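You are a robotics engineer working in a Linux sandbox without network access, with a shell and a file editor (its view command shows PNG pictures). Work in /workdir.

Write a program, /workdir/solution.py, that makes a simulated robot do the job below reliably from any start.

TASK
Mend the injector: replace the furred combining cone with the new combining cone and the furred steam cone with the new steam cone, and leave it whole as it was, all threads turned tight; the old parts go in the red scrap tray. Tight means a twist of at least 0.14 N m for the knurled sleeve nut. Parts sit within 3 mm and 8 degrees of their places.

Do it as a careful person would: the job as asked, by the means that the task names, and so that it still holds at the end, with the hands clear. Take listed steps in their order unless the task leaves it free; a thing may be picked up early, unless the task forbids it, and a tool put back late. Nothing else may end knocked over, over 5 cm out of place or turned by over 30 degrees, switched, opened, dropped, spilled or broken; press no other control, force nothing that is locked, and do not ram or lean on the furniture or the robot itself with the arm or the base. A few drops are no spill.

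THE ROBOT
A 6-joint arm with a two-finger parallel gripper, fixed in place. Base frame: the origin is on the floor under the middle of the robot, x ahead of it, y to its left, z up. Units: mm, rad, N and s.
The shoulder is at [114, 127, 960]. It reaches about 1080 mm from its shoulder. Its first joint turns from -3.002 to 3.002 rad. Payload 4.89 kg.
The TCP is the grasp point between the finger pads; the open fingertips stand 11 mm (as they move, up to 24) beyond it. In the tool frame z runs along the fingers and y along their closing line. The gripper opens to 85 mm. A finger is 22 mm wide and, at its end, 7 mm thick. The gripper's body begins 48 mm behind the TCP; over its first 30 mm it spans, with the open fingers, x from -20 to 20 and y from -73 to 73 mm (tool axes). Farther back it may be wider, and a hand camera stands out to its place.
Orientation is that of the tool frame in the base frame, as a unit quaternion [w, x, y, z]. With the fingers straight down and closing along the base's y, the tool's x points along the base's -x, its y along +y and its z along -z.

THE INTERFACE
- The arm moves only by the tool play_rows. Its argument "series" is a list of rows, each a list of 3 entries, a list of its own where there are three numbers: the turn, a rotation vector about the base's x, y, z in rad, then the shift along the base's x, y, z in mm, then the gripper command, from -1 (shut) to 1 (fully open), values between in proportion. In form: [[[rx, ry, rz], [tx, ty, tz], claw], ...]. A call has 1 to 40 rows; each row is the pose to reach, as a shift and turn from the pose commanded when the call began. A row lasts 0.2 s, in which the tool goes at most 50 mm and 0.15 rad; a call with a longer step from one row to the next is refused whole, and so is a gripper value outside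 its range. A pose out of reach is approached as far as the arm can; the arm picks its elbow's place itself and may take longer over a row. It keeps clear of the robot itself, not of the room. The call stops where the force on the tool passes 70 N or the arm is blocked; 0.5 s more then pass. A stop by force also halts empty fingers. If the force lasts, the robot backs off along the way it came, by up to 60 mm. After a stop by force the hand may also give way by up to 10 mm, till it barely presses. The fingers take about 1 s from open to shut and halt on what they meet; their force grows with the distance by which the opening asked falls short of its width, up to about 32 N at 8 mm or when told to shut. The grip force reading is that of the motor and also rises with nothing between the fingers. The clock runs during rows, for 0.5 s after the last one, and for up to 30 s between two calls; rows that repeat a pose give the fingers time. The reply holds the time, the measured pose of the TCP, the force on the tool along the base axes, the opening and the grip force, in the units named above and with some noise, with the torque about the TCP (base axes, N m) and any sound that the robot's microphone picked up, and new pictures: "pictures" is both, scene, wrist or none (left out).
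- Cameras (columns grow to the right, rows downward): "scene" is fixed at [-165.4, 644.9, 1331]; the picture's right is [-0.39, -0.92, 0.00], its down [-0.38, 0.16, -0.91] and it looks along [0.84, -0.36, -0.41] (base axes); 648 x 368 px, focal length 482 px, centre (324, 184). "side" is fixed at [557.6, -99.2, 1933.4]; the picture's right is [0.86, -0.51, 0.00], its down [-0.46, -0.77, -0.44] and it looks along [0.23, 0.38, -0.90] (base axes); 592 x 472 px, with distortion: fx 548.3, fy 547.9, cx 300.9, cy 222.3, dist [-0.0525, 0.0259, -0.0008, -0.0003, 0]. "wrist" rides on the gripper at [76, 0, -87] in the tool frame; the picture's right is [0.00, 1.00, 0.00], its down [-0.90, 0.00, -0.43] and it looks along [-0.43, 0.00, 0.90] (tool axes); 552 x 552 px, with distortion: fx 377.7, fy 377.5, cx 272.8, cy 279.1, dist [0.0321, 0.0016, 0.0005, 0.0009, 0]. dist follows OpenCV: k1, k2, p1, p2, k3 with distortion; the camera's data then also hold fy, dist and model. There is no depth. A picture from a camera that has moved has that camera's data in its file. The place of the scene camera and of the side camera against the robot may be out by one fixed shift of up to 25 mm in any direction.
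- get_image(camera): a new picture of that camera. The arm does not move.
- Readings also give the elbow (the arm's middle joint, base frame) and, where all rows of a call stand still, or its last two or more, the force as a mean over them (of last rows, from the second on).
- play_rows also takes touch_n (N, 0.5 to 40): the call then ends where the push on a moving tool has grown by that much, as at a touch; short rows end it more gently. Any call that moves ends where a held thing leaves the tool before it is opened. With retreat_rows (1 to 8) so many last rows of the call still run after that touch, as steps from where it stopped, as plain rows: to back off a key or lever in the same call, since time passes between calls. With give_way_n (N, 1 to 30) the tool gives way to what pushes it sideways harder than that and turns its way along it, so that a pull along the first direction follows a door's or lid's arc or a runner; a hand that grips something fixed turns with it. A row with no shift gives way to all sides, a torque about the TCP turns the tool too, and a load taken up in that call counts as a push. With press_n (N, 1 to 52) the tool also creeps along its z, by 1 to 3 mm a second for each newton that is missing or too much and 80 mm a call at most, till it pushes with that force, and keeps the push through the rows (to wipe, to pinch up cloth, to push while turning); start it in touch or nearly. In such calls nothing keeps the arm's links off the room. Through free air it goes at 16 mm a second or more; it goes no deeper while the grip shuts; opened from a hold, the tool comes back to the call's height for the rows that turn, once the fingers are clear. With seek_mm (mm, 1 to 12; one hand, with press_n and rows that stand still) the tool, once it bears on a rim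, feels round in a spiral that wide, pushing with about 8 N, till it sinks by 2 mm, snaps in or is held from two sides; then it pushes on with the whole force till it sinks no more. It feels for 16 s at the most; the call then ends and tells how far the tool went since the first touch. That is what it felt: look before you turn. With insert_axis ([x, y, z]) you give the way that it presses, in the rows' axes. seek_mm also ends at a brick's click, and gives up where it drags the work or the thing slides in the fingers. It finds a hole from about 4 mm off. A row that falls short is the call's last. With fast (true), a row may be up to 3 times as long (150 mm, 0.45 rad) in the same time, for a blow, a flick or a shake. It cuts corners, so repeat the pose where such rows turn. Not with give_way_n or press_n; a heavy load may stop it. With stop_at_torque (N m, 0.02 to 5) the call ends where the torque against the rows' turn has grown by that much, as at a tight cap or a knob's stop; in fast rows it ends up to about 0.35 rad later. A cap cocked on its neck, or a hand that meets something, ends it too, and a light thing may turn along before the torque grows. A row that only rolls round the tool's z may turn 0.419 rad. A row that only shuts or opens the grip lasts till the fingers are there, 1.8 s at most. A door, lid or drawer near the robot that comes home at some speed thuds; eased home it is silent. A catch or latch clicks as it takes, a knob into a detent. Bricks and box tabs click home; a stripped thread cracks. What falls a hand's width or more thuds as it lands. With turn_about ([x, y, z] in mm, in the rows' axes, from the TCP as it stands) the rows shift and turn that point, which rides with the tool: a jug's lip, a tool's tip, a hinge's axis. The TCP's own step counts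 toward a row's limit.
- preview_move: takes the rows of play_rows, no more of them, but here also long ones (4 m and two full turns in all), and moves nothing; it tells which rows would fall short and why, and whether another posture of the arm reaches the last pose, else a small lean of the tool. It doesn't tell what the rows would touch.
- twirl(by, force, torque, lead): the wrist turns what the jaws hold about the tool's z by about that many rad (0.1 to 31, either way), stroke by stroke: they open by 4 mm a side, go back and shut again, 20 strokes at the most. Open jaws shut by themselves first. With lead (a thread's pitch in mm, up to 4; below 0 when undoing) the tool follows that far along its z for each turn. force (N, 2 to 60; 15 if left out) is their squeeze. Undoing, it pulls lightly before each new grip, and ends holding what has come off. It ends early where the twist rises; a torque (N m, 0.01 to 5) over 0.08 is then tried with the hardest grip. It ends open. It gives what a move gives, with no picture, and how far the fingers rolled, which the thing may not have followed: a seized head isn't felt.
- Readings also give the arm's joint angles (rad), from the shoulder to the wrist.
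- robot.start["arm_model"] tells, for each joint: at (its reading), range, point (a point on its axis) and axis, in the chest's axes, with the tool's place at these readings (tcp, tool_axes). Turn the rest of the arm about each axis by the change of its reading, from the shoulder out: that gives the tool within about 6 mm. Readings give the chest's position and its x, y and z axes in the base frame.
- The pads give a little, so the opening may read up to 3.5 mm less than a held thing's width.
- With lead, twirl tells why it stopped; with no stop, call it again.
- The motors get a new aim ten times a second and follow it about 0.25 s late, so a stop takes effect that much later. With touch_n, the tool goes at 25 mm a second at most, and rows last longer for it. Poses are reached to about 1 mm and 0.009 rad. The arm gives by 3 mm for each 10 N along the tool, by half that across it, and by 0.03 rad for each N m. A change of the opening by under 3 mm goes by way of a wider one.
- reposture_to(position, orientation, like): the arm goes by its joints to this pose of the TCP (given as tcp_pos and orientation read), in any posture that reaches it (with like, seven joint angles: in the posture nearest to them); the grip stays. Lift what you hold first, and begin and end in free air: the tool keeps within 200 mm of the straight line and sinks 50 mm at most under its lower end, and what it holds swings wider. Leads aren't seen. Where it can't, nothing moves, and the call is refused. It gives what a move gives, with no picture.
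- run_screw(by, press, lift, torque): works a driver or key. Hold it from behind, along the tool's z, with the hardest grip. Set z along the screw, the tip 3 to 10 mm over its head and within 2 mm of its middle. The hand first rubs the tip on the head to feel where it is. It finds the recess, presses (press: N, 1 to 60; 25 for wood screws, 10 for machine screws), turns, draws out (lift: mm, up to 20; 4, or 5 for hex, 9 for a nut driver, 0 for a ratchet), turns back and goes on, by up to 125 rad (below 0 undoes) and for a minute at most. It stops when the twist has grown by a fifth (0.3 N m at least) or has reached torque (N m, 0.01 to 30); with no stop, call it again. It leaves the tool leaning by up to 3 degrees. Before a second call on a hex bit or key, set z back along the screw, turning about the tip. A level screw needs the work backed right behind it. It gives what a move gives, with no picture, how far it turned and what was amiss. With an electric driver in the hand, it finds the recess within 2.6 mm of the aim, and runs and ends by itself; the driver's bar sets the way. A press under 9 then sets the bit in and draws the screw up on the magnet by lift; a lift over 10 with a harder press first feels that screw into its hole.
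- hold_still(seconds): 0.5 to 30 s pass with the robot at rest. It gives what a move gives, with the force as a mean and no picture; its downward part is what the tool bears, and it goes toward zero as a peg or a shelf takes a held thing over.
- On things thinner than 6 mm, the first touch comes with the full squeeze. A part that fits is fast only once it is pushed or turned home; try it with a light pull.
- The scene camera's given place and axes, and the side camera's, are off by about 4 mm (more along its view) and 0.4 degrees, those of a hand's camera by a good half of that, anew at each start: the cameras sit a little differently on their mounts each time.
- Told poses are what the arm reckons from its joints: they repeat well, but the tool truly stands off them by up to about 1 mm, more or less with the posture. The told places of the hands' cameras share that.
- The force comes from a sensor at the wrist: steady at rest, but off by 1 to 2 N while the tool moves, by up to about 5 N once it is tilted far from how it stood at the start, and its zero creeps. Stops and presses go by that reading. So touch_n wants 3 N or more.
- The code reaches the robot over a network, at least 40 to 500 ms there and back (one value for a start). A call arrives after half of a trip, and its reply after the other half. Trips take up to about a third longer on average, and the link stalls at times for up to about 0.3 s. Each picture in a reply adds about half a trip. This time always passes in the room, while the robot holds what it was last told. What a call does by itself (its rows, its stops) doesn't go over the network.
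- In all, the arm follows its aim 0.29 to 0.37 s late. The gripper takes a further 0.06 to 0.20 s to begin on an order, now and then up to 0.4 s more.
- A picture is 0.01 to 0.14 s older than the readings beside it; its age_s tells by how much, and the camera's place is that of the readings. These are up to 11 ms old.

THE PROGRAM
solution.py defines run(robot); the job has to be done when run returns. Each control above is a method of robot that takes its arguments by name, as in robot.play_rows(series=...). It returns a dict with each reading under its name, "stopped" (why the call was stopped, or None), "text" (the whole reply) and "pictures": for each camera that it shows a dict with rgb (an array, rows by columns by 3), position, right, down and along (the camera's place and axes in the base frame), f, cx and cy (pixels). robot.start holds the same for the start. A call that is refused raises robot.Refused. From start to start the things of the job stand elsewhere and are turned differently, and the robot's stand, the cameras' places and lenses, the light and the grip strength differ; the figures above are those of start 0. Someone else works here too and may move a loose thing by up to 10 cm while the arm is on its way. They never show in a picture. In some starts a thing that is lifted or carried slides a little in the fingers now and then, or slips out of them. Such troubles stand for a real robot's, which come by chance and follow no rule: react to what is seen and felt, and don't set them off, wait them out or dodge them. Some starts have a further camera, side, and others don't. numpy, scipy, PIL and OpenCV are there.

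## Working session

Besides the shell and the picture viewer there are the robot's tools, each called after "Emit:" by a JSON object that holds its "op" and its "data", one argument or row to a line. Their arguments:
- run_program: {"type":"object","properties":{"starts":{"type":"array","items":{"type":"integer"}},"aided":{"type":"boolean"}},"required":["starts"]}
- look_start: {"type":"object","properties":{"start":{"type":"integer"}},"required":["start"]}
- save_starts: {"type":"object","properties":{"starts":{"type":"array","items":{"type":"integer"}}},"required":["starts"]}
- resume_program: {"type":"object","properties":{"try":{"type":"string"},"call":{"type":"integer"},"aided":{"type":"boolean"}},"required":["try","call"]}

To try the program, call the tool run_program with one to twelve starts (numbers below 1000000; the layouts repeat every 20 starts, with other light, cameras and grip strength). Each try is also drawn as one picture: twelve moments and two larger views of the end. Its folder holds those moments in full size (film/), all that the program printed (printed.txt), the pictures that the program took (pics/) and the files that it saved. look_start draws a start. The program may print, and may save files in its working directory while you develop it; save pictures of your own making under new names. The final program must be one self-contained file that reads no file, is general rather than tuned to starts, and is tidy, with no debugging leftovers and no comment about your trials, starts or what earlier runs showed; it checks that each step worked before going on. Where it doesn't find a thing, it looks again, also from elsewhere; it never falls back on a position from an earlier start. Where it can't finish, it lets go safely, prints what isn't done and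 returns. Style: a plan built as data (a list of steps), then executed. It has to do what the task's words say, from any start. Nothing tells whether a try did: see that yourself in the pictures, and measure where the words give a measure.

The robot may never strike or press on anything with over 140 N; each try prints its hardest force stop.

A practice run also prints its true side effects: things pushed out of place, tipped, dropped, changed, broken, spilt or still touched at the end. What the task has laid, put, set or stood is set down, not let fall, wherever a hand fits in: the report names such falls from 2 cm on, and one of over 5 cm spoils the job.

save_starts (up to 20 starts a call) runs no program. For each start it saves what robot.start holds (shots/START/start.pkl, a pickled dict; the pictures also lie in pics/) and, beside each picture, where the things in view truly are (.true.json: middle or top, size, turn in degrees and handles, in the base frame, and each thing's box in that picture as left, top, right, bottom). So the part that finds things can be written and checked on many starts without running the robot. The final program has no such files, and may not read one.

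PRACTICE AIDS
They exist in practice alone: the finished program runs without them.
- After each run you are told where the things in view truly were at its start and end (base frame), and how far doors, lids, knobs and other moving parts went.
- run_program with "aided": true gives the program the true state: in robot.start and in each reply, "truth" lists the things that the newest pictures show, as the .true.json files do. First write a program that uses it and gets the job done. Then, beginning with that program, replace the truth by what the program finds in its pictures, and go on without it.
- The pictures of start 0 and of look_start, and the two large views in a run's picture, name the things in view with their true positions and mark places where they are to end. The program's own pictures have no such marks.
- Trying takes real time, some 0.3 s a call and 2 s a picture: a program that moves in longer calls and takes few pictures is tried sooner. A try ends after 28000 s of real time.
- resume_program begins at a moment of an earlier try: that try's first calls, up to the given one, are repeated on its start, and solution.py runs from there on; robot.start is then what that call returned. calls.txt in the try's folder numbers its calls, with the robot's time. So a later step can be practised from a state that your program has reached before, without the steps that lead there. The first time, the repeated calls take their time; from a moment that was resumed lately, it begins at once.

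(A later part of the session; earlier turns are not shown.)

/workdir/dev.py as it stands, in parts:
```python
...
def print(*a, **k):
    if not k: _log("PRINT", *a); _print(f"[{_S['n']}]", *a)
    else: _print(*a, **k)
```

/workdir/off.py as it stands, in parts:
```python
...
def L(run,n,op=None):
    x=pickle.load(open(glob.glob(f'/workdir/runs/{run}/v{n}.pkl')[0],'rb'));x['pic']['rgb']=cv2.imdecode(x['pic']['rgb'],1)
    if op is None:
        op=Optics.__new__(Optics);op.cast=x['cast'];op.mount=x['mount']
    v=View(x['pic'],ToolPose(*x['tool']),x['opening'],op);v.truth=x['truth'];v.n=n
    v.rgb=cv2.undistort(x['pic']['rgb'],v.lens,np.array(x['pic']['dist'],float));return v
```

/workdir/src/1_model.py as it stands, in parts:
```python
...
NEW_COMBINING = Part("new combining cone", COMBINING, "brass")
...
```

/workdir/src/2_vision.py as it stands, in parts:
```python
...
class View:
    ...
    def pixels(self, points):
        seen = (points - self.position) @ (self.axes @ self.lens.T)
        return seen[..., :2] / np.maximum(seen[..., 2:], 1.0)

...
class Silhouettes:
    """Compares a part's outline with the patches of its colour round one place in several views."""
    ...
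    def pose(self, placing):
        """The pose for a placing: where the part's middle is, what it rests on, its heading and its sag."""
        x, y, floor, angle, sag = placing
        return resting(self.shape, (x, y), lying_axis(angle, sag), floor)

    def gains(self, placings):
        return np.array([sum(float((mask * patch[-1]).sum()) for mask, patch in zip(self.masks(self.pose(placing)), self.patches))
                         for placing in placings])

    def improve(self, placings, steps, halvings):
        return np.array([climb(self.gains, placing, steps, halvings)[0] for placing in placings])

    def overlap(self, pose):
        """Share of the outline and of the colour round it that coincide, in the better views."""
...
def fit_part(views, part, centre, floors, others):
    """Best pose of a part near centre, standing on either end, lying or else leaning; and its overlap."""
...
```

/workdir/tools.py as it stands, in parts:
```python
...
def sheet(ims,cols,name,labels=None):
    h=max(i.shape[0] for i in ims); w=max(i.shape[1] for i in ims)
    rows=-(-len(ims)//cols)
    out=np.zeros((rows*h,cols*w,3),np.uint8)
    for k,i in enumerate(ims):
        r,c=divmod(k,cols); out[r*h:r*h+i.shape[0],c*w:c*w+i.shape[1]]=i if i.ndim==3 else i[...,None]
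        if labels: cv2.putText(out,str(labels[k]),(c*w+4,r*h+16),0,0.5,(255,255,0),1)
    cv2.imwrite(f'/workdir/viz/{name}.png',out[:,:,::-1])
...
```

Emit:
{"op": "run_program", "data": {
  "starts": [32,35,40,21,24,29,37,38],
  "aided": true
}}

```text
start 32: the program ran to its end; ended at 967 s after 423 calls; force stops 0; side effects: none; picture: runs/022_start32/film.png
truly, at the start (base frame, mm): injector body middle [549.0, 624.0, 899.0], turned -85.0 degrees; new combining cone middle [570.0, 453.0, 874.0], turned -138.0 degrees; new steam cone middle [521.0, 510.0, 871.0], turned -136.0 degrees; knurled sleeve nut middle [549.0, 624.0, 951.0], turned -85.0 degrees; red scrap tray top [439.0, 754.0, 864.0], turned 150.0 degrees
truly, at the end (base frame, mm): injector body middle [549.0, 624.0, 899.0], turned -85.0 degrees; new combining cone middle [549.0, 624.0, 938.0], turned 116.0 degrees; new steam cone middle [549.0, 624.0, 956.0], turned -119.0 degrees; knurled sleeve nut middle [549.0, 624.0, 951.0], turned 93.0 degrees; furred combining cone middle [466.0, 742.0, 871.0], turned -16.0 degrees; furred steam cone middle [444.0, 766.0, 870.0], turned 161.0 degrees; red scrap tray top [439.0, 754.0, 864.0], turned 150.0 degrees; cone board middle [686.0, 500.0, 873.0], turned -29.0 degrees; red scrap tray middle [439.0, 754.0, 874.0], turned -30.0 degrees
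truly, parts that move: whistle valve lever turns from 0 (shut) to 12 (open) degrees: -0 at the start, -0 to -0 on the way, -0 at the end; cross slide handwheel turns from 0 (shut) to 360 (open) degrees: 0 at the start, 0 to 0 on the way, 0 at the end; large carriage handwheel turns from 0 (shut) to 360 (open) degrees: -0 at the start, -0 to -0 on the way, -0 at the end; feed lever turns from 0 (shut) to 50 (open) degrees: 0 at the start, 0 to 0 on the way, 0 at the end; tool post lever turns from 0 (shut) to 90 (open) degrees: 0 at the start, 0 to 0 on the way, 0 at the end; top slide slides from -8 (shut) to 30 (open) mm: -0 at the start, -0 to -0 on the way, -0 at the end; small top slide handwheel turns from 0 (shut) to 360 (open) degrees: -0 at the start, -0 to -0 on the way, -0 at the end; cross slide slides from -20 (shut) to 12 (open) mm: 0 at the start, 0 to 0 on the way, 0 at the end
[90] INJECTED DROP sleeve nut scrap tray [484. 730. 974.]
[92] unscrew the sleeve nut and stand it aside: the sleeve nut slipped out of the fingers
[141] INJECTED DROP furred steam cone cone board [597. 518. 950.]
[143] put the furred steam cone in the scrap tray: the furred steam cone slipped out of the fingers
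[193] INJECTED DROP furred combining cone injector base [602. 605. 974.]
[195] put the furred combining cone in the scrap tray: the furred combining cone slipped out of the fingers
[247] fit the new combining cone: the fingers did not close on the new combining cone
[419] PROBE held 0.22
[423] The injector is mended.

start 35: the program ran to its end; ended at 938 s after 419 calls; force stops 0; side effects: none; picture: runs/022_start35/film.png
truly, at the start (base frame, mm): injector body middle [719.0, 514.0, 899.0], turned -32.0 degrees; new combining cone middle [768.0, 251.0, 884.0], turned -95.0 degrees; new steam cone middle [765.0, 396.0, 871.0], turned 60.0 degrees; knurled sleeve nut middle [719.0, 514.0, 951.0], turned -32.0 degrees; red scrap tray top [518.0, 523.0, 864.0], turned 124.0 degrees; cone board middle [727.0, 297.0, 873.0], turned -37.0 degrees
truly, at the end (base frame, mm): injector body middle [719.0, 514.0, 899.0], turned -32.0 degrees; new combining cone middle [719.0, 514.0, 938.0], turned -29.0 degrees; new steam cone middle [719.0, 514.0, 956.0], turned 30.0 degrees; knurled sleeve nut middle [719.0, 514.0, 951.0], turned -132.0 degrees; furred combining cone middle [505.0, 548.0, 871.0], turned 31.0 degrees; furred steam cone middle [534.0, 500.0, 875.0], turned -92.0 degrees; red scrap tray top [518.0, 523.0, 864.0], turned 124.0 degrees; red scrap tray middle [518.0, 523.0, 874.0], turned -56.0 degrees; cone board middle [727.0, 297.0, 873.0], turned -37.0 degrees; cross slide handwheel middle [835.0, 625.0, 998.0], turned to 0.0 degrees (shut 0.0, open 360.0)
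truly, parts that move: whistle valve lever turns from 0 (shut) to 12 (open) degrees: -0 at the start, -0 to -0 on the way, -0 at the end; direction switch turns from -45 (shut) to 45 (open) degrees: 45 at the start, 45 to 45 on the way, 45 at the end; speed dial turns from -120 (shut) to 120 (open) degrees: 40 at the start, 40 to 40 on the way, 40 at the end; red stop button slides from 0 (shut) to 5 (open) mm: -0 at the start, -0 to -0 on the way, -0 at the end; cross slide handwheel turns from 0 (shut) to 360 (open) degrees: 0 at the start, 0 to 0 on the way, 0 at the end; green start button slides from 0 (shut) to 5 (open) mm: -0 at the start, -0 to -0 on the way, -0 at the end; tool post lever turns from 0 (shut) to 90 (open) degrees: 0 at the start, 0 to 0 on the way, 0 at the end; large carriage handwheel turns from 0 (shut) to 360 (open) degrees: -0 at the start, -0 to -0 on the way, -0 at the end
[98] INJECTED DROP sleeve nut scrap tray [555. 525. 976.]
[100] unscrew the sleeve nut and stand it aside: the sleeve nut slipped out of the fingers
[163] INJECTED DROP furred combining cone injector base [708. 581. 974.]
[165] put the furred combining cone in the scrap tray: the furred combining cone slipped out of the fingers
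[222] INJECTED DROP new combining cone scrap tray [545. 550. 975.]
[224] fit the new combining cone: the new combining cone slipped out of the fingers
[415] PROBE held 0.22
[419] The injector is mended.

start 40: the program ran to its end; ended at 956 s after 424 calls; force stops 0; side effects: none; picture: runs/022_start40/film.png
truly, at the start (base frame, mm): injector body middle [649.0, 509.0, 899.0], turned -5.0 degrees; new combining cone middle [688.0, 314.0, 874.0], turned 82.0 degrees; new steam cone middle [748.0, 408.0, 881.0], turned -176.0 degrees; knurled sleeve nut middle [649.0, 509.0, 951.0], turned -5.0 degrees; red scrap tray top [528.0, 674.0, 864.0], turned 166.0 degrees
truly, at the end (base frame, mm): injector body middle [649.0, 509.0, 899.0], turned -5.0 degrees; new combining cone middle [648.0, 509.0, 938.0], turned -1.0 degrees; new steam cone middle [648.0, 509.0, 956.0], turned 158.0 degrees; knurled sleeve nut middle [649.0, 509.0, 951.0], turned -78.0 degrees; furred combining cone middle [488.0, 730.0, 872.0], turned -97.0 degrees; furred steam cone middle [557.0, 668.0, 875.0], turned -50.0 degrees; red scrap tray top [528.0, 674.0, 864.0], turned 166.0 degrees; cone board middle [778.0, 350.0, 873.0], turned -50.0 degrees; red scrap tray middle [528.0, 674.0, 874.0], turned -14.0 degrees
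truly, parts that move: whistle valve lever turns from 0 (shut) to 12 (open) degrees: -0 at the start, -0 to -0 on the way, -0 at the end; cross slide handwheel turns from 0 (shut) to 360 (open) degrees: 0 at the start, 0 to 0 on the way, 0 at the end; tool post lever turns from 0 (shut) to 90 (open) degrees: 0 at the start, 0 to 0 on the way, 0 at the end; large carriage handwheel turns from 0 (shut) to 360 (open) degrees: -0 at the start, -0 to -0 on the way, -0 at the end; feed lever turns from 0 (shut) to 50 (open) degrees: 0 at the start, 0 to 0 on the way, 0 at the end; top slide slides from -8 (shut) to 30 (open) mm: -0 at the start, -0 to -0 on the way, -0 at the end; small top slide handwheel turns from 0 (shut) to 360 (open) degrees: -0 at the start, -0 to -0 on the way, -0 at the end; cross slide slides from -20 (shut) to 12 (open) mm: 0 at the start, 0 to 0 on the way, 0 at the end
[90] INJECTED DROP sleeve nut scrap tray [545. 704. 977.]
[92] unscrew the sleeve nut and stand it aside: the sleeve nut slipped out of the fingers
[156] INJECTED DROP furred combining cone scrap tray [492. 724. 972.]
[158] put the furred combining cone in the scrap tray: the furred combining cone slipped out of the fingers
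[183] put the furred combining cone in the scrap tray: the fingers met something on the way to the furred combining cone
[226] INJECTED DROP new combining cone scrap tray [585. 660. 975.]
[228] fit the new combining cone: the new combining cone slipped out of the fingers
[420] PROBE held 0.22
[424] The injector is mended.

start 21: the program ran to its end; ended at 997 s after 453 calls; force stops 0; side effects: none; picture: runs/022_start21/film.png
truly, at the start (base frame, mm): injector body middle [675.0, 556.0, 899.0], turned -41.0 degrees; new combining cone middle [581.0, 506.0, 874.0], turned -52.0 degrees; new steam cone middle [712.0, 614.0, 871.0], turned 24.0 degrees; knurled sleeve nut middle [675.0, 556.0, 951.0], turned -41.0 degrees; red scrap tray top [558.0, 716.0, 864.0], turned 126.0 degrees
truly, at the end (base frame, mm): injector body middle [675.0, 556.0, 899.0], turned -41.0 degrees; new combining cone middle [675.0, 557.0, 938.0], turned -51.0 degrees; new steam cone middle [513.0, 759.0, 871.0], turned -78.0 degrees; knurled sleeve nut middle [728.0, 458.0, 881.0], turned -9.0 degrees; furred combining cone middle [493.0, 746.0, 871.0], turned -51.0 degrees; furred steam cone middle [589.0, 704.0, 870.0], turned 111.0 degrees; red scrap tray top [559.0, 716.0, 864.0], turned 126.0 degrees; red scrap tray middle [559.0, 716.0, 874.0], turned -54.0 degrees; cone board middle [825.0, 438.0, 873.0], turned -74.0 degrees
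truly, parts that move: whistle valve lever turns from 0 (shut) to 12 (open) degrees: -0 at the start, -0 to -0 on the way, -0 at the end; cross slide handwheel turns from 0 (shut) to 360 (open) degrees: 0 at the start, 0 to 0 on the way, 0 at the end; large carriage handwheel turns from 0 (shut) to 360 (open) degrees: -0 at the start, -0 to -0 on the way, -0 at the end; feed lever turns from 0 (shut) to 50 (open) degrees: 0 at the start, 0 to 0 on the way, 0 at the end; tool post lever turns from 0 (shut) to 90 (open) degrees: 0 at the start, 0 to 0 on the way, 0 at the end; top slide slides from -8 (shut) to 30 (open) mm: -0 at the start, -0 to -0 on the way, -0 at the end; direction switch turns from -45 (shut) to 45 (open) degrees: 45 at the start, 45 to 45 on the way, 45 at the end; red stop button slides from 0 (shut) to 5 (open) mm: -0 at the start, -0 to -0 on the way, -0 at the end
[105] INJECTED DROP furred steam cone scrap tray [509. 755. 968.]
[107] put the furred steam cone in the scrap tray: the furred steam cone slipped out of the fingers
[157] INJECTED DROP furred combining cone scrap tray [496. 745. 971.]
[159] put the furred combining cone in the scrap tray: the furred combining cone slipped out of the fingers
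[183] put the furred combining cone in the scrap tray: the fingers met something on the way to the furred combining cone
[256] INJECTED DROP new steam cone scrap tray [498. 745. 972.]
[258] fit the new steam cone: the new steam cone slipped out of the fingers
[285] fit the new steam cone: the fingers met something on the way to the new steam cone
[315] fit the new steam cone: there was no room for the fingers round the new steam cone
[342] fit the new steam cone: the fingers met something on the way to the new steam cone
[369] fit the new steam cone: there was no room for the fingers round the new steam cone
[396] fit the new steam cone: the fingers met something on the way to the new steam cone
[424] fit the new steam cone: there was no room for the fingers round the new steam cone
[451] fit the new steam cone: the fingers met something on the way to the new steam cone
[453] Not done: fit the new steam cone; screw the sleeve nut on tight; probe; take the hand clear

start 24: the program ran to its end; ended at 1017 s after 386 calls; force stops 0; side effects: none; picture: runs/022_start24/film.png
truly, at the start (base frame, mm): injector body middle [652.0, 513.0, 899.0], turned -36.0 degrees; new combining cone middle [773.0, 369.0, 884.0], turned 12.0 degrees; new steam cone middle [841.0, 329.0, 866.0], turned -145.0 degrees; knurled sleeve nut middle [652.0, 513.0, 951.0], turned -36.0 degrees; red scrap tray top [537.0, 644.0, 864.0], turned 126.0 degrees
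truly, at the end (base frame, mm): injector body middle [652.0, 513.0, 899.0], turned -36.0 degrees; new combining cone middle [651.0, 513.0, 938.0], turned -71.0 degrees; knurled sleeve nut middle [652.0, 513.0, 951.0], turned 132.0 degrees; furred combining cone middle [521.0, 669.0, 878.0], turned -66.0 degrees; furred steam cone middle [566.0, 632.0, 870.0], turned 105.0 degrees; red scrap tray top [537.0, 644.0, 864.0], turned 126.0 degrees; cone board middle [737.0, 367.0, 873.0], turned -42.0 degrees; red scrap tray middle [537.0, 644.0, 874.0], turned -54.0 degrees
truly, parts that move: whistle valve lever turns from 0 (shut) to 12 (open) degrees: -0 at the start, -0 to -0 on the way, -0 at the end; cross slide handwheel turns from 0 (shut) to 360 (open) degrees: 0 at the start, 0 to 0 on the way, 0 at the end; tool post lever turns from 0 (shut) to 90 (open) degrees: 0 at the start, 0 to 0 on the way, 0 at the end; large carriage handwheel turns from 0 (shut) to 360 (open) degrees: -0 at the start, -0 to -0 on the way, -0 at the end; feed lever turns from 0 (shut) to 50 (open) degrees: 0 at the start, 0 to 0 on the way, 0 at the end; top slide slides from -8 (shut) to 30 (open) mm: -0 at the start, -0 to -0 on the way, -0 at the end; small top slide handwheel turns from 0 (shut) to 360 (open) degrees: -0 at the start, -0 to -0 on the way, -0 at the end; cross slide slides from -20 (shut) to 12 (open) mm: 0 at the start, 0 to 0 on the way, 0 at the end
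[108] INJECTED DROP furred steam cone scrap tray [521. 601. 966.]
[110] put the furred steam cone in the scrap tray: the furred steam cone slipped out of the fingers
[173] fit the new combining cone: the new combining cone was not found
[209] INJECTED DROP new combining cone scrap tray [508. 621. 982.]
[211] fit the new combining cone: the new combining cone slipped out of the fingers
[382] PROBE held 0.22
[386] The injector is mended.

start 29: the program ran to its end; ended at 917 s after 408 calls; force stops 0; side effects: none; picture: runs/022_start29/film.png
truly, at the start (base frame, mm): injector body middle [664.0, 612.0, 899.0], turned -82.0 degrees; new combining cone middle [763.0, 333.0, 884.0], turned 110.0 degrees; new steam cone middle [729.0, 381.0, 881.0], turned -46.0 degrees; knurled sleeve nut middle [664.0, 612.0, 951.0], turned -82.0 degrees; red scrap tray top [490.0, 530.0, 864.0], turned 135.0 degrees; red scrap tray middle [490.0, 530.0, 874.0], turned -45.0 degrees
truly, at the end (base frame, mm): injector body middle [664.0, 612.0, 899.0], turned -82.0 degrees; new combining cone middle [664.0, 612.0, 938.0], turned 42.0 degrees; new steam cone middle [664.0, 612.0, 956.0], turned -8.0 degrees; knurled sleeve nut middle [664.0, 612.0, 951.0], turned 107.0 degrees; furred combining cone middle [469.0, 552.0, 878.0], turned -6.0 degrees; furred steam cone middle [507.0, 511.0, 870.0], turned 1.0 degrees; red scrap tray top [491.0, 530.0, 864.0], turned 135.0 degrees; red scrap tray middle [491.0, 530.0, 874.0], turned -45.0 degrees; cross slide handwheel middle [835.0, 625.0, 998.0], turned to 0.0 degrees (shut 0.0, open 360.0); union nut middle [502.0, 757.0, 888.0], turned -33.0 degrees; whistle valve lever middle [488.0, 765.0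, 893.0], turned to -0.0 degrees (shut 0.0, open 12.0); whistle valve middle [502.0, 756.0, 875.0], turned -33.0 degrees; cone board middle [760.0, 315.0, 873.0], turned -63.0 degrees
truly, parts that move: whistle valve lever turns from 0 (shut) to 12 (open) degrees: -0 at the start, -0 to -0 on the way, -0 at the end; direction switch turns from -45 (shut) to 45 (open) degrees: 45 at the start, 45 to 45 on the way, 45 at the end; red isolator switch turns from 0 (shut) to 90 (open) degrees: 90 at the start, 90 to 90 on the way, 90 at the end; cross slide handwheel turns from 0 (shut) to 360 (open) degrees: 0 at the start, 0 to 0 on the way, 0 at the end; red stop button slides from 0 (shut) to 5 (open) mm: -0 at the start, -0 to -0 on the way, -0 at the end; tool post lever turns from 0 (shut) to 90 (open) degrees: 0 at the start, 0 to 0 on the way, 0 at the end; speed dial turns from -120 (shut) to 120 (open) degrees: 40 at the start, 40 to 40 on the way, 40 at the end; green start button slides from 0 (shut) to 5 (open) mm: -0 at the start, -0 to -0 on the way, -0 at the end
[90] INJECTED DROP sleeve nut scrap tray [511. 556. 974.]
[92] unscrew the sleeve nut and stand it aside: the sleeve nut slipped out of the fingers
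[139] INJECTED DROP furred steam cone scrap tray [502. 575. 971.]
[141] put the furred steam cone in the scrap tray: the furred steam cone slipped out of the fingers
[214] INJECTED DROP new combining cone scrap tray [507. 569. 973.]
[216] fit the new combining cone: the new combining cone slipped out of the fingers
[404] PROBE held 0.195
[408] The injector is mended.

start 37: the program ran to its end; ended at 1216 s after 447 calls; force stops 0; side effects: none; picture: runs/022_start37/film.png
truly, at the start (base frame, mm): injector body middle [689.0, 484.0, 899.0], turned -67.0 degrees; new combining cone middle [793.0, 240.0, 874.0], turned 147.0 degrees; new steam cone middle [759.0, 441.0, 866.0], turned 38.0 degrees; knurled sleeve nut middle [689.0, 484.0, 951.0], turned -67.0 degrees; red scrap tray top [561.0, 602.0, 864.0], turned 148.0 degrees; cone board middle [817.0, 363.0, 873.0], turned -46.0 degrees
truly, at the end (base frame, mm): injector body middle [688.0, 484.0, 899.0], turned -66.0 degrees; new combining cone middle [687.0, 484.0, 938.0], turned -121.0 degrees; new steam cone middle [687.0, 484.0, 956.0], turned 6.0 degrees; knurled sleeve nut middle [688.0, 484.0, 951.0], turned 55.0 degrees; furred combining cone middle [492.0, 609.0, 878.0], turned 93.0 degrees; furred steam cone middle [587.0, 585.0, 870.0], turned 55.0 degrees; red scrap tray top [562.0, 601.0, 864.0], turned 149.0 degrees; red scrap tray middle [562.0, 601.0, 874.0], turned -31.0 degrees; cone board middle [817.0, 363.0, 873.0], turned -46.0 degrees
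truly, parts that move: whistle valve lever turns from 0 (shut) to 12 (open) degrees: -0 at the start, -0 to -0 on the way, -0 at the end; direction switch turns from -45 (shut) to 45 (open) degrees: 45 at the start, 45 to 45 on the way, 45 at the end; cross slide handwheel turns from 0 (shut) to 360 (open) degrees: 0 at the start, 0 to 0 on the way, 0 at the end; tool post lever turns from 0 (shut) to 90 (open) degrees: 0 at the start, 0 to 0 on the way, 0 at the end; large carriage handwheel turns from 0 (shut) to 360 (open) degrees: -0 at the start, -0 to -0 on the way, -0 at the end; feed lever turns from 0 (shut) to 50 (open) degrees: 0 at the start, 0 to 0 on the way, 0 at the end; top slide slides from -8 (shut) to 30 (open) mm: -0 at the start, -0 to -0 on the way, -0 at the end; small top slide handwheel turns from 0 (shut) to 360 (open) degrees: -0 at the start, -0 to -0 on the way, -0 at the end
[48] find the new steam cone: the new steam cone was not found
[128] INJECTED DROP furred steam cone scrap tray [549. 657. 968.]
[130] put the furred steam cone in the scrap tray: the furred steam cone slipped out of the fingers
[180] INJECTED DROP furred combining cone scrap tray [488. 590. 973.]
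[182] put the furred combining cone in the scrap tray: the furred combining cone slipped out of the fingers
[207] put the furred combining cone in the scrap tray: the fingers met something on the way to the furred combining cone
[250] INJECTED DROP new combining cone scrap tray [506. 619. 973.]
[252] fit the new combining cone: the new combining cone slipped out of the fingers
[443] PROBE held 0.22
[447] The injector is mended.

start 38: the program ran to its end; ended at 1010 s after 431 calls; force stops 0; side effects: none; picture: runs/022_start38/film.png
truly, at the start (base frame, mm): injector body middle [564.0, 669.0, 899.0], turned -83.0 degrees; new combining cone middle [678.0, 426.0, 884.0], turned 135.0 degrees; new steam cone middle [693.0, 524.0, 871.0], turned 68.0 degrees; knurled sleeve nut middle [564.0, 669.0, 951.0], turned -83.0 degrees; red scrap tray top [373.0, 781.0, 864.0], turned 101.0 degrees
truly, at the end (base frame, mm): injector body middle [564.0, 668.0, 899.0], turned -83.0 degrees; new combining cone middle [564.0, 669.0, 938.0], turned -50.0 degrees; new steam cone middle [564.0, 669.0, 956.0], turned 68.0 degrees; knurled sleeve nut middle [564.0, 668.0, 951.0], turned 65.0 degrees; furred combining cone middle [387.0, 783.0, 872.0], turned 106.0 degrees; furred steam cone middle [399.0, 831.0, 870.0], turned 10.0 degrees; red scrap tray top [373.0, 781.0, 864.0], turned 101.0 degrees; cone board middle [634.0, 474.0, 873.0], turned -50.0 degrees; red scrap tray middle [373.0, 781.0, 874.0], turned -79.0 degrees
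truly, parts that move: cross slide handwheel turns from 0 (shut) to 360 (open) degrees: 0 at the start, 0 to 0 on the way, 0 at the end; whistle valve lever turns from 0 (shut) to 12 (open) degrees: -0 at the start, -0 to -0 on the way, -0 at the end; tool post lever turns from 0 (shut) to 90 (open) degrees: 0 at the start, 0 to 0 on the way, 0 at the end; large carriage handwheel turns from 0 (shut) to 360 (open) degrees: -0 at the start, -0 to -0 on the way, -0 at the end; feed lever turns from 0 (shut) to 50 (open) degrees: 0 at the start, 0 to 0 on the way, 0 at the end; top slide slides from -8 (shut) to 30 (open) mm: -0 at the start, -0 to -0 on the way, -0 at the end; small top slide handwheel turns from 0 (shut) to 360 (open) degrees: -0 at the start, -0 to -0 on the way, -0 at the end; cross slide slides from -20 (shut) to 12 (open) mm: 0 at the start, 0 to 0 on the way, 0 at the end
[106] INJECTED DROP furred steam cone scrap tray [408. 807. 967.]
[108] put the furred steam cone in the scrap tray: the furred steam cone slipped out of the fingers
[133] put the furred steam cone in the scrap tray: the fingers met something on the way to the furred steam cone
[168] INJECTED DROP furred combining cone scrap tray [332. 786. 974.]
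[170] put the furred combining cone in the scrap tray: the furred combining cone slipped out of the fingers
[227] INJECTED DROP new combining cone scrap tray [349. 836. 969.]
[229] fit the new combining cone: the new combining cone slipped out of the fingers
[271] fit the new combining cone: the new combining cone was not found
[427] PROBE held 0.22
[431] The injector is mended.
```

```bash
cd /workdir && ./lg 022_start21 270 345 qt "new steam" | cut -c1-200; echo ------; ./lg 022_start37 30 75 qt "new steam" | cut -c1-220
```

```text
 . bench 859.9664484811566 {'scrap tray': ([560.1, 717.2], 127), 'injector base': ([676.4, 557.0], 139), 'cone board': ([827.7, 438.7], 106)} [[510.0, 759.0, 892.0], [536.0, 856.0, 900.0], [728.0, 457
272 t583 play39 T4 <[675.5 556.6 976.1] yaw30 tilt0> roll0.05 w0.0 T0.01 STOP row 34: touch
 . feel_top (137) -> 951.865
== bring_onto_injector (new steam cone, 0.900, 7)
== sight_injector ()
276 t589 play1 PIC <[675.3 556. 1004.2] yaw40 tilt0> roll-0.12 w45.2 T0.0 [new steam [512, 758, 871] t67]
 . fit_part v262 new steam cone -> (([498.95 757.78 869.97], [1. 0.05 0. ]), 0.760)
 . fit_part v262 new steam cone -> (([536.49 860.11 881.97], [0. 0. -1.]), 0.482)
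== inspect (new steam cone, [510.44 758.83 873.97])
278 t595 play1 PIC <[560.2 684.3 949.2] yaw-90 tilt0> roll2.35 w45.2 T0.0 [new steam [512, 758, 871] t67]
280 t602 play1 PIC <[513.5 765. 953.8] yaw60 tilt17> roll-0.17 w45.2 T0.07 [new steam [512, 758, 871] t67]
282 t606 play1 PIC <[560.1 771.5 954.3] yaw-240 tilt31> roll-1.35 w45.2 T-0.01 [new steam [512, 758, 871] t67]
 . fit_part v278 new steam cone -> (([500.69 758.83 869.97], [1. 0. 0.]), 0.887)
== pick (new steam cone, ([500.69 758.83 869.97], [1. 0. 0.]), 0.900)
 . grasp (shape22, ([500.69 758.83 869.97], [1. 0. 0.]), 0.900, None) -> <[520.2 758.8 889.8] yaw0 tilt0>
 . room [-3.04] Hold([19.5 -0. 19.82],90.0deg,w12.0)
 . last_look (new steam cone, ([500.69 758.83 869.97], [1. 0. 0.])) -> ([500.69 758.83 869.97], [1. 0. 0.])
285 t617 play13 T4 <[519.7 758.8 912.1] yaw-0 tilt0> roll0.88 w20.1 T0.0 STOP row 11: touch
PRINT fit the new steam cone: the fingers met something on the way to the new steam cone
== regroup ()
== survey ([674.87 556.55 859.97], 859.966)
 . bench 859.9664484811566 {'scrap tray': ([559.7, 716.7], 126), 'injector base': ([675.7, 557.6], 139), 'cone board': ([827.4, 438.8], 106)} [[511.0, 762.0, 884.0], [627.0, 406.0, 912.0], [728.0, 457
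299 t647 play39 T4 <[675.4 556.6 976.2] yaw45 tilt0> roll-0.22 w0.0 T0.01 STOP row 33: touch
 . feel_top (137) -> 951.965
== bring_onto_injector (new steam cone, 0.900, 7)
== sight_injector ()
303 t653 play1 PIC <[675. 556.7 1004.5] yaw40 tilt0> roll-0.12 w44.5 T0.01 [new steam [512, 758, 871] t67]
 . fit_part v289 new steam cone -> (([498.95 758.52 869.97], [1. 0.01 0. ]), 0.830)
== inspect (new steam cone, [511.7 762.85 865.97])
305 t658 play1 PIC <[549.3 697.6 940.7] yaw-60 tilt0> roll1.85 w44.5 T0.0 [new steam [512, 758, 871] t67]
308 t667 play1 PIC <[561.4 776.1 945.6] yaw-240 tilt31> roll-1.35 w44.5 T0.0 [new steam [512, 758, 871] t67]
310 t672 play1 PIC <[475.3 799.6 945.5] yaw30 tilt32> roll0.42 w44.5 T0.17 [new steam [512, 758, 871] t67]
 . fit_part v305 new steam cone -> (([502.74 756.19 875.94], [0.86 0.17 -0.48]), 0.871)
== pick (new steam cone, ([502.74 756.19 875.94], [0.86 0.17 -0.48]), 0.900)
 . grasp (shape22, ([502.74 756.19 875.94], [0.86 0.17 -0.48]), 0.900, <[520.2 758.8 889.8] yaw0 tilt0>) -> None
== roll_clear (shape22, ([502.74 756.19 875.94], [0.86 0.17 -0.48]))
 . stroke (shape22, ([502.74 756.19 875.94], [0.86 0.17 -0.48])) -> (<[515.2 761. 904.8] yaw30 tilt0>, [4.33 2.5 0. ])
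 ! route room -0.0 at 4 of 6
313 t680 play13 T4 <[514.7 761.3 908.9] yaw30 tilt0> roll0.36 w0.0 T0.01
314 t681 play8 T4 <[515.6 761.3 906.1] yaw30 tilt0> roll0.36 w0.0 T0.0 STOP row 6: touche
PRINT fit the new steam cone: there was no room for the fingers round the new steam cone
== regroup ()
== survey ([674.87 556.55 859.97], 859.966)
 . bench 859.9664484811566 {'scrap tray': ([560.3, 717.7], 126), 'injector base': ([676.4, 557.0], 139), 'cone board': ([827.2, 438.9], 106)} [[510.0, 760.0, 888.0], [538.0, 861.0, 896.0], [728.0, 457
328 t712 play39 T4 <[675.1 556.8 976. ] yaw30 tilt0> roll0.05 w0.0 T0.01 STOP row 33: touch
 . feel_top (137) -> 951.765
== bring_onto_injector (new steam cone, 0.900, 7)
== sight_injector ()
332 t718 play1 PIC <[675.4 556.5 1004.1] yaw39 tilt0> roll-0.11 w44.8 T0.01 [new steam [513, 759, 871] t67]
 . fit_part v318 new steam cone -> (([499.83 759.78 869.97], [1. 0. 0.]), 0.846)
 . fit_part v318 new steam cone -> (([545.34 860.71 865.97], [-0.82 0.58 0. ]), 0.504)
== inspect (new steam cone, [510.83 760.78 869.97])
334 t724 play1 PIC <[548.6 695.8 945. ] yaw-60 tilt0> roll1.85 w44.8 T0.01 [new steam [513, 759, 871] t67]
337 t732 play1 PIC <[560.5 774.3 949.8] yaw-240 tilt31> roll-1.35 w44.8 T-0.03 [new steam [513, 759, 871] t67]
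339 t739 play1 PIC <[497.8 810.6 949.2] yaw0 tilt32> roll0.97 w44.8 T0.11 [new steam [513, 759, 871] t67]
 . fit_part v334 new steam cone -> (([500.85 758.73 869.97], [1. 0.05 0. ]), 0.873)
== pick (new steam cone, ([500.85 758.73 869.97], [1. 0.05 0. ]), 0.900)
 . grasp (shape22, ([500.85 758.73 869.97], [1. 0.05 0. ]), 0.900, None) -> <[518. 759.6 891.5] yaw3 tilt11>
 . room [-2.51] Hold([21.1 -0. 17.68],78.5deg,w12.0)
 . last_look (new steam cone, ([500.85 758.73 869.97], [1. 0.05 0. ])) -> ([500.85 758.73 869.97], [1. 0.05 0. ])
342 t745 play14 T4 <[518. 760.1 913.7] yaw3 tilt11> roll0.85 w20.1 T0.03 STOP row 11: touch
PRINT fit the new steam cone: the fingers met something on the way to the new steam cone
== regroup ()
== survey ([674.87 556.55 859.97], 859.966)
------
30 t64 play1 PIC <[655.9 460.6 1071.8] yaw-51 tilt0> roll1.37 w45.2 T0.0 [new steam [759, 441, 866] t92]
 . triangulate ((v20, v22, v24, v26, v28, v30), ([686.84 482.47 976.2 ], [689.48 481.97 976.2 ], [688.03 484.8 971.4 ], [688.11 483.9 972.8 ], [688.41 483.88 972.3 ], [689.59 485.22 972.34]), 972.339, 5) -> ([688.88 484.
 . solve_mount ((v20, v22, v24, v26, v28, v30), ([273.46 324.69], [192.64 257.25], [249.87 306.65], [274.75 321.92], [296.94 303.89], [351.17 260.55]), [688.88 484.25 972.08], 20) -> ([687.94 483.83 978.58], 0.427)
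33 t74 play39 T4 <[688.1 483.9 996.5] yaw-45 tilt0> roll1.28 w0.0 T0.02 STOP row 22: touch
 . feel_top (120) -> 972.265
 . solve_mount ((v20, v22, v24, v26, v28, v30), ([273.46 324.69], [192.64 257.25], [249.87 306.65], [274.75 321.92], [296.94 303.89], [351.17 260.55]), [687.94 483.83 972.27], 0.200) -> ([688.02 483.86 972.29], 0.458)
 . bench 860.2907018270863 {'scrap tray': ([562.9, 600.8], 149), 'injector base': ([690.0, 483.3], 114), 'cone board': ([818.7, 362.9], 134)} [[758.0, 438.0, 884.0], [797.0, 238.0, 892.0], [626.0, 547.0, 892.0]] mount [-
##### find the new combining cone
 . fit_part v9 new combining cone -> (([764.82 436.01 867.79], [-0.86 0.52 0. ]), 0.516)
 . fit_part v9 new combining cone -> (([794.89 239.75 888.29], [0. 0. -1.]), 0.811)
== inspect (new combining cone, [796.89 238.5 874.29])
36 t82 play1 PIC <[791.2 148. 949.8] yaw-60 tilt0> roll1.06 w0.0 T0.0 [new steam [759, 441, 866] t92]
38 t87 play1 PIC <[790.4 250.7 953.9] yaw-60 tilt32> roll1.33 w0.0 T0.03 [new steam [759, 441, 866] t92]
41 t98 play1 PIC <[760.4 202.1 953.8] yaw-240 tilt31> roll-2.22 w0.0 T0.07 [new steam [759, 441, 866] t92]
 . fit_part v36 new combining cone -> (([792.39 238.5 888.29], [0. 0. -1.]), 0.854)
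 . fit_part v36 new steam cone -> (([792.99 238.47 889.9 ], [-0.1 0. -1. ]), 0.677)
 . triangulate ((v36, v38, v41), ([792.05 237.58 888.29], [793.64 238.35 888.29], [791.07 239.66 888.29]), 888.291, 0.500) -> ([792.19 238.29 888.82], 1.305)
##### find the new steam cone
 . fit_part v9 new steam cone -> (([767.06 435.36 866.29], [-0.88 0.47 0. ]), 0.608)
== inspect (new steam cone, [758.33 438.24 866.29])
43 t105 play1 PIC <[784. 452.4 942.2] yaw30 tilt0> roll-0.12 w0.0 T-0.01 [new steam [797, 506, 866] t92]
45 t110 play1 PIC <[808.7 445.3 946. ] yaw90 tilt17> roll-1.26 w0.0 T0.0 [new steam [797, 506, 866] t92]
48 t119 play1 PIC <[808.1 408.4 941.7] yaw-90 tilt0> roll1.92 w0.0 T-0.01 [new steam [797, 506, 866] t92]
 . fit_part v43 new steam cone -> (([705.17 446.03 866.29], [0.92 0.38 0. ]), 0.000)
PRINT find the new steam cone: the new steam cone was not found
== regroup ()
== survey ([688.02 483.86 860.29], 860.291)
 . bench 860.2907018270863 {'scrap tray': ([562.7, 601.8], 148), 'injector base': ([690.3, 483.3], 114), 'cone board': ([819.0, 363.4], 134)} [[795.0, 505.0, 884.0], [539.0, 789.0, 892.0], [617.0, 539.0, 908.0], [792.0, 
61 t154 play39 T4 <[688.4 483.9 996.4] yaw30 tilt0> roll-0.04 w0.0 T0.01 STOP row 33: touch
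 . feel_top (157) -> 972.165
 . fit_part v51 new steam cone -> (([785.69 502.79 866.29], [0.98 0.19 0. ]), 0.669)
 . fit_part v51 new steam cone -> (([531.87 798.27 866.29], [0.77 -0.64 0. ]), 0.464)
== inspect (new steam cone, [794.99 504.89 866.29])
64 t162 play1 PIC <[825.7 464.6 947. ] yaw30 tilt17> roll-0.13 w0.0 T0.02 [new steam [797, 506, 866] t92]
66 t167 play1 PIC <[801.6 555.6 947.6] yaw1 tilt17> roll0.51 w0.0 T0.03 [new steam [797, 506, 866] t92]
68 t174 play1 PIC <[800.4 414.8 940.9] yaw-120 tilt0> roll2.45 w0.0 T0.0 [new steam [797, 506, 866] t92]
 . fit_part v64 new steam cone -> (([786.26 502.94 866.29], [0.97 0.22 0. ]), 0.837)
##### unscrew the sleeve nut and stand it aside
== pick (sleeve nut, ([688.02 483.86 972.17], [-0. -0. -1.]), 3.142)
71 t181 play1 PIC <[688.2 484. 1016.2] yaw-120 tilt0> roll2.58 w34.8 T0.0 [new steam [797, 506, 866] t92]
 . last_look (sleeve nut, ([688.02 483.86 972.17], [-0. -0. -1.])) -> ([688.73 484.54 972.17], [-0. -0. -1.])
72 t185 play14 T4 <[689.2 484.2 968.6] yaw-120 tilt0> roll2.58 w34.8 T0.02
73 t187 play5 T4 <[687.9 485.1 964.2] yaw-120 tilt0> roll2.59 w34.8 T0.01
```

```bash
cd /workdir && ./lg 022_start32 232 250 qt "new comb" | cut -c1-220; echo -----;  ./lg 022_start38 255 275 qt "new comb" | cut -c1-220; echo ----; ./lg 022_start24 160 175 qt "new comb" | cut -c1-220
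```

```text
234 t518 play1 PIC <[549.6 624.3 991.2] yaw49 tilt0> roll-0.12 w45.2 T-0.01 [new comb [570, 453, 874] t0]
== inspect (new combining cone, [571.06 454.04 873.86])
236 t522 play1 PIC <[635.9 490.9 948.7] yaw30 tilt0> roll0.00 w45.2 T0.0 [new comb [570, 453, 874] t0]
238 t526 play1 PIC <[559.2 447.9 953.8] yaw30 tilt32> roll0.01 w45.2 T-0.01 [new comb [570, 453, 874] t0]
240 t530 play1 PIC <[571.1 439.7 953.7] yaw-270 tilt32> roll-1.20 w45.2 T-0.05 [new comb [570, 453, 874] t0]
 . fit_part v236 new combining cone -> (([570.81 454.29 888.1 ], [0. 0. -1.]), 0.915)
 . triangulate ((v236, v238, v240), ([571.08 454.4 888.1 ], [570.93 453.95 888.1 ], [570.28 454.08 888.1 ]), 888.098, 0.500) -> ([570.75 454.16 888.09], 0.479)
== pick (new combining cone, ([570.75 454.16 888.09], [-0. -0. -1.]), 0.900)
 . grasp (shape28, ([570.75 454.16 888.09], [-0. -0. -1.]), 0.900, None) -> <[570.8 454.2 901.6] yaw45 tilt0>
 . room [38.67] Hold([0. 0. 13.47],0.0deg,w15.0)
243 t536 play1 PIC <[570.7 454.6 952.6] yaw45 tilt0> roll-0.26 w23.2 T0.0 [new comb [570, 453, 874] t0]
 . last_look (new combining cone, ([570.75 454.16 888.09], [-0. -0. -1.])) -> ([569.45 453.63 888.09], [-0. -0. -1.])
244 t540 play13 T4 <[570. 453.4 906.2] yaw45 tilt0> roll-0.26 w23.2 T0.0
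245 t541 play5 T4 <[569.1 453.7 901.6] yaw45 tilt1> roll-0.25 w23.2 T0.01
PRINT fit the new combining cone: the fingers did not close on the new combining cone
== regroup ()
== survey ([549.26 624.07 860.1 ], 860.098)
-----
 . last_look (new combining cone, ([333.22 836.15 871.17], [0.92 0.38 0. ])) -> ([333.22 836.15 871.17], [0.92 0.38 0. ])
256 t571 play13 T4 <[348. 831.5 894.7] yaw-259 tilt7> roll-0.70 w36.3 T0.01
257 t573 play5 T4 <[348. 831.6 890.3] yaw-259 tilt7> roll-0.70 w36.3 T0.03
 . placement (([479.93 664.64 859.67], [663.93 640.64 859.67], [663.93 608.64 859.67], [487.93 760.64 859.67], [479.93 632.64 859.67], [447.93 672.64 859.67], [663.93 576.64 859.67])) -> <[455.4 670.6 887.4] yaw-195 tilt
== set_down (<[455.4 670.6 887.4] yaw-195 tilt0>)
 . carry rows 11 top 942.0
261 t583 play11 T4 <[455.3 670.4 900.6] yaw-195 tilt0> roll-2.01 w28.1 T0.02
262 t586 play16 T4 <[455.1 670.5 887.5] yaw-195 tilt0> roll-2.01 w28.1 T0.0 STOP row 14: touch
== inspect (new combining cone, [447.93 672.64 867.17])
267 t596 play1 PIC <[447.8 746.9 942.8] yaw90 tilt0> roll-0.64 w36.0 T0.01 [new comb [447, 672, 868] t90]
269 t599 play1 PIC <[441.5 661.4 946.6] yaw60 tilt31> roll-0.18 w36.0 T-0.05 [new comb [447, 672, 868] t90]
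271 t605 play1 PIC <[434.8 622.5 946.7] yaw-210 tilt31> roll-2.00 w36.0 T-0.01 [new comb [447, 672, 868] t90]
 . fit_part v267 new combining cone -> (([450.96 679.99 870.26], [-0.39 -0.88 -0.26]), 0.622)
PRINT fit the new combining cone: the new combining cone was not found
== regroup ()
== survey ([564.11 668.66 859.67], 859.671)
----
163 t403 play1 PIC <[521.4 668.3 957.5] yaw-30 tilt0> roll1.32 w23.1 T-0.02 [new comb [725, 404, 877] t75]
 . share (v163, furred, ) -> 0.120
##### fit the new combining cone
== bring_onto_injector (new combining cone, 0.900, 15)
== sight_injector ()
166 t410 play1 PIC <[652.1 513.7 991.7] yaw38 tilt0> roll-0.13 w44.7 T0.0 [new comb [725, 404, 877] t75]
== inspect (new combining cone, [773.46 368.68 884.26])
168 t414 play1 PIC <[745.6 419.3 959.1] yaw60 tilt0> roll-0.67 w45.3 T0.0 [new comb [725, 404, 877] t75]
170 t419 play1 PIC <[772.2 426.8 959.3] yaw-210 tilt0> roll-2.24 w45.3 T-0.01 [new comb [725, 404, 877] t75]
173 t429 play1 PIC <[810.5 406.1 963.8] yaw-60 tilt32> roll1.53 w45.3 T-0.08 [new comb [725, 404, 877] t75]
 . fit_part v168 new combining cone -> (([846.96 362.5 880.85], [-0.89 0.37 -0.26]), 0.000)
PRINT fit the new combining cone: the new combining cone was not found
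== regroup ()
== survey ([651.79 513.01 860.26], 860.257)
```

```bash
cd /workdir && ./lg 022_start32 244 248 f | cut -c1-220; ./lg 022_start32 258 275 qt "new comb" | cut -c1-200; echo; ./lg 022_start38 271 300 qt "new comb" | cut -c1-200
cat > t50.py <<'EOF'
from off import *
import sys
run=sys.argv[1]; c=np.array(eval(sys.argv[2]),float); col=sys.argv[3]
ims=[];lab=[]
for n in map(int,sys.argv[4:]):
    v=L(run,n); p=v.pixels(c).astype(int); x0,y0=np.clip(p-80,0,552-160)
    ims.append(cv2.resize(v.rgb[y0:y0+160,x0:x0+160],None,fx=2,fy=2)); lab.append(n)
    m=(getattr(v,col)[y0:y0+160,x0:x0+160]*255).astype(np.uint8)
    ims.append(cv2.resize(np.dstack([m]*3),None,fx=2,fy=2)); lab.append(n)
sheet(ims,4,'a',lab)
EOF
python3 t50.py 022_start38 "[447,672,868]" brass 267 269 271
```

```text
244 t540 play13 T4 <[570. 453.4 906.2] yaw45 tilt0> roll-0.26 w23.2 F[-0.6, -0.1, -0.1] T0.0
245 t541 play5 T4 <[569.1 453.7 901.6] yaw45 tilt1> roll-0.25 w23.2 F[-0.3, 0.1, 0.4] T0.01
246 t543 play1 <[569.1 453.7 901.6] yaw45 tilt1> roll-0.25 w0.0 F[-0.3, -0.1, 0.0] T0.01
247 t544 play1 <[569.1 453.6 901.6] yaw45 tilt1> roll-0.25 w22.8 F[-0.7, -0.1, 0.2] T0.0
PRINT fit the new combining cone: the fingers did not close on the new combining cone
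== regroup ()
248 t546 play8 <[568.9 453.6 953.4] yaw45 tilt1> roll-0.25 w22.8 F[-0.6, -0.4, -0.5] T-0.01
== survey ([549.26 624.07 860.1 ], 860.098)
 . bench 860.0978002936295 {'scrap tray': ([438.6, 755.8], 151), 'injector base': ([548.5, 624.7], 95), 'cone board': ([685.0, 501.0], 151)} [[636.0, 422.0, 884.0], [397.0, 939.0, 888.0], [520.0, 511.
261 t576 play39 T4 <[549.7 624.6 963.1] yaw45 tilt0> roll-0.05 w0.0 T-0.01 STOP row 39: touch
 . feel_top (124) -> 938.866
== bring_onto_injector (new combining cone, 0.900, 15)
== sight_injector ()
265 t582 play1 PIC <[549.2 623.7 991. ] yaw49 tilt0> roll-0.11 w45.2 T0.01 [new comb [639, 420, 867] t75]
 . fit_part v251 new combining cone -> (([624.62 427.16 870.69], [0.86 -0.44 -0.26]), 0.852)
 . fit_part v251 new combining cone -> (([395.63 936.02 860.1 ], [0. 0. 1.]), 0.585)
== inspect (new combining cone, [636.2 422.06 866.1 ])
267 t587 play1 PIC <[662.1 437.3 940.8] yaw30 tilt0> roll-0.08 w45.2 T0.01 [new comb [639, 420, 867] t75]
269 t592 play1 PIC <[682.6 441.5 946.5] yaw-60 tilt17> roll1.59 w45.2 T0.05 [new comb [639, 420, 867] t75]
271 t596 play1 PIC <[622.3 471.7 945.9] yaw-0 tilt31> roll0.55 w45.2 T0.01 [new comb [639, 420, 867] t75]
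 . fit_part v267 new combining cone -> (([627.12 426.66 870.69], [0.86 -0.44 -0.26]), 0.898)
== pick (new combining cone, ([627.12 426.66 870.69], [0.86 -0.44 -0.26]), 0.900)
 . grasp (shape28, ([627.12 426.66 870.69], [0.86 -0.44 -0.26]), 0.900, <[569.4 453.6 901.6] yaw45 tilt0>) -> <[622.2 429.1 886.3] yaw-207 tilt46>
 . room [3.91] Hold([-7.4 -0. 14.84],29.3deg,w15.0)
 . last_look (new combining cone, ([627.12 426.66 870.69], [0.86 -0.44 -0.26])) -> ([627.12 426.66 870.69], [0.86 -0.44 -0.26])
274 t607 play14 T4 <[622.5 428.7 890.2] yaw-207 tilt46> roll-2.13 w23.2 T0.05
275 t609 play4 T4 <[622.1 429.8 886.1] yaw-207 tilt46> roll-2.13 w23.2 T0.1

271 t605 play1 PIC <[434.8 622.5 946.7] yaw-210 tilt31> roll-2.00 w36.0 T-0.01 [new comb [447, 672, 868] t90]
 . fit_part v267 new combining cone -> (([450.96 679.99 870.26], [-0.39 -0.88 -0.26]), 0.622)
PRINT fit the new combining cone: the new combining cone was not found
== regroup ()
== survey ([564.11 668.66 859.67], 859.671)
 . bench 859.6712849743548 {'scrap tray': ([372.6, 780.8], 101), 'injector base': ([563.8, 668.4], 97), 'cone board': ([634.0, 473.2], 130)} [[445.0, 669.0, 888.0], [693.0, 524.0, 882.0], [560.0, 568.
285 t638 play39 T4 <[564.4 668.9 962.9] yaw45 tilt0> roll-0.02 w0.0 T0.01 STOP row 39: touch
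 . feel_top (124) -> 938.665
== bring_onto_injector (new combining cone, 0.900, 15)
== sight_injector ()
289 t644 play1 PIC <[563.9 668. 991. ] yaw50 tilt0> roll-0.10 w44.6 T0.01 [new comb [447, 672, 868] t90]
 . fit_part v275 new combining cone -> (([443.48 657.97 867.17], [0.17 0.98 0. ]), 0.833)
== inspect (new combining cone, [445.42 669.25 869.67])
291 t649 play1 PIC <[439.8 759.8 945.1] yaw60 tilt0> roll-0.10 w44.6 T-0.01 [new comb [447, 672, 868] t90]
293 t652 play1 PIC <[445.6 675.6 949.8] yaw90 tilt17> roll-0.73 w44.6 T0.02 [new comb [447, 672, 868] t90]
295 t657 play1 PIC <[464.7 715.7 950.3] yaw-210 tilt17> roll-1.82 w44.6 T-0.03 [new comb [447, 672, 868] t90]
 . fit_part v291 new combining cone -> (([444.2 659.02 867.17], [0.19 0.98 0. ]), 0.878)
== pick (new combining cone, ([444.2 659.02 867.17], [0.19 0.98 0. ]), 0.900)
 . grasp (shape28, ([444.2 659.02 867.17], [0.19 0.98 0. ]), 0.900, None) -> <[443.2 653.8 885.9] yaw-101 tilt46>
 . room [3.91] Hold([-9.73 0. 16.88],44.2deg,w15.0)
 . last_look (new combining cone, ([444.2 659.02 867.17], [0.19 0.98 0. ])) -> ([444.2 659.02 867.17], [0.19 0.98 0. ])
299 t672 play13 T4 <[442.2 653.5 890.5] yaw-101 tilt46> roll2.65 w23.8 T-0.13
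300 t674 play5 T4 <[443.8 653.9 885.5] yaw-101 tilt46> roll2.64 w23.8 T-0.08
```

View /workdir/viz/a.png

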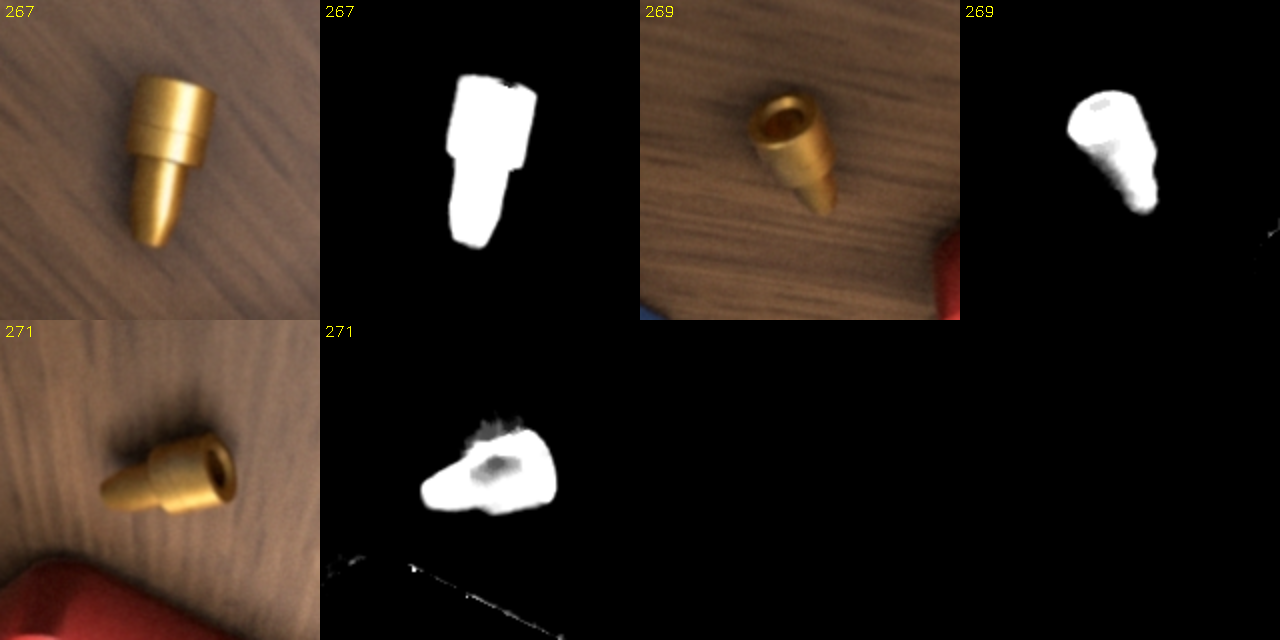

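```bash
cd /workdir && cat > t51.py <<'EOF'
from off import *
vs=[L('022_start38',n) for n in (267,269,271)]
part=NEW_COMBINING; centre=np.array([447.93,672.64,867.17]); floor=859.67
s=Silhouettes(vs,part,centre,[])
for sag in (0.0,0.26):
    p=s.improve([(*centre[:2],floor,0,sag)],(4,4,0,0,0),1); print(p)
    bw=p+np.arange(0,2*np.pi,np.pi/8).reshape(2,-1,1)*(0,0,0,1,0)
    print([s.gains(b).round() for b in bw])
    pl=bw[:,sum(map(s.gains,bw)).argmax()]
    f=s.improve(pl,(2,2,0,.2,0),4); print(f,s.gains(f),[s.overlap(s.pose(x)) for x in f])
t=np.array([447,672,floor,np.arctan2(.98,.19),0]); print(s.gains([t]),s.overlap(s.pose(t)))
print(fit_part(vs,part,centre,[floor],[]))
EOF
python3 t51.py; grep -n "fit_part" runs/022_start38/log.txt | grep v267 | cut -c1-900
```

```text
[[451.93 664.64 859.67   0.     0.  ]]
[array([ 419.,   16., -446., -920., -868., -740., -734., -807.]), array([-758., -684., -831., -716., -261.,  158.,  377.,  504.])]
[[440.93 670.64 859.67   2.35   0.  ]
 [451.93 664.64 859.67   6.09   0.  ]] [756.24 548.62] [0.5140098333358765, 0.49219369888305664]
[[451.93 664.64 859.67   0.     0.26]]
[array([ 436.,  202., -262., -760., -777., -687., -774., -807.]), array([-780., -775., -920., -797., -331.,   79.,  291.,  429.])]
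[[451.68 664.64 859.67  -0.2    0.26]
 [445.43 667.64 859.67   4.29   0.26]] [ 503.07 1394.86] [0.48561781644821167, 0.6218453049659729]
[2354.64] 0.8539595603942871
(Pose(at=array([450.96, 679.99, 870.26]), axis=array([-0.39, -0.88, -0.26])), 0.6218453049659729)
431:   . fit_part ((v267, v269, v271), new combining cone, [447.93 672.64 867.17], [859.67], ((shape53, ([563.93 668.64 938.67], [-0. -0. -1.])), (shape28, ([563.93 668.64 951.67], [-0. -0. -1.])), (shape22, ([563.93 668.64 966.67], [-0. -0. -1.])), (shape84, ([568.98 626.94 913.67], [-0.12  0.99  0.  ])), (shape22, ([693.4  524.29 882.01], [-0. -0. -1.])), (shape42, ([559.64 568.26 901.67], [ 0. -0. -1.])), (shape22, ([401.29 819.77 869.67], [-0.19  0.98  0.  ])))) -> (([450.96 679.99 870.26], [-0.39 -0.88 -0.26]), 0.622) 
```

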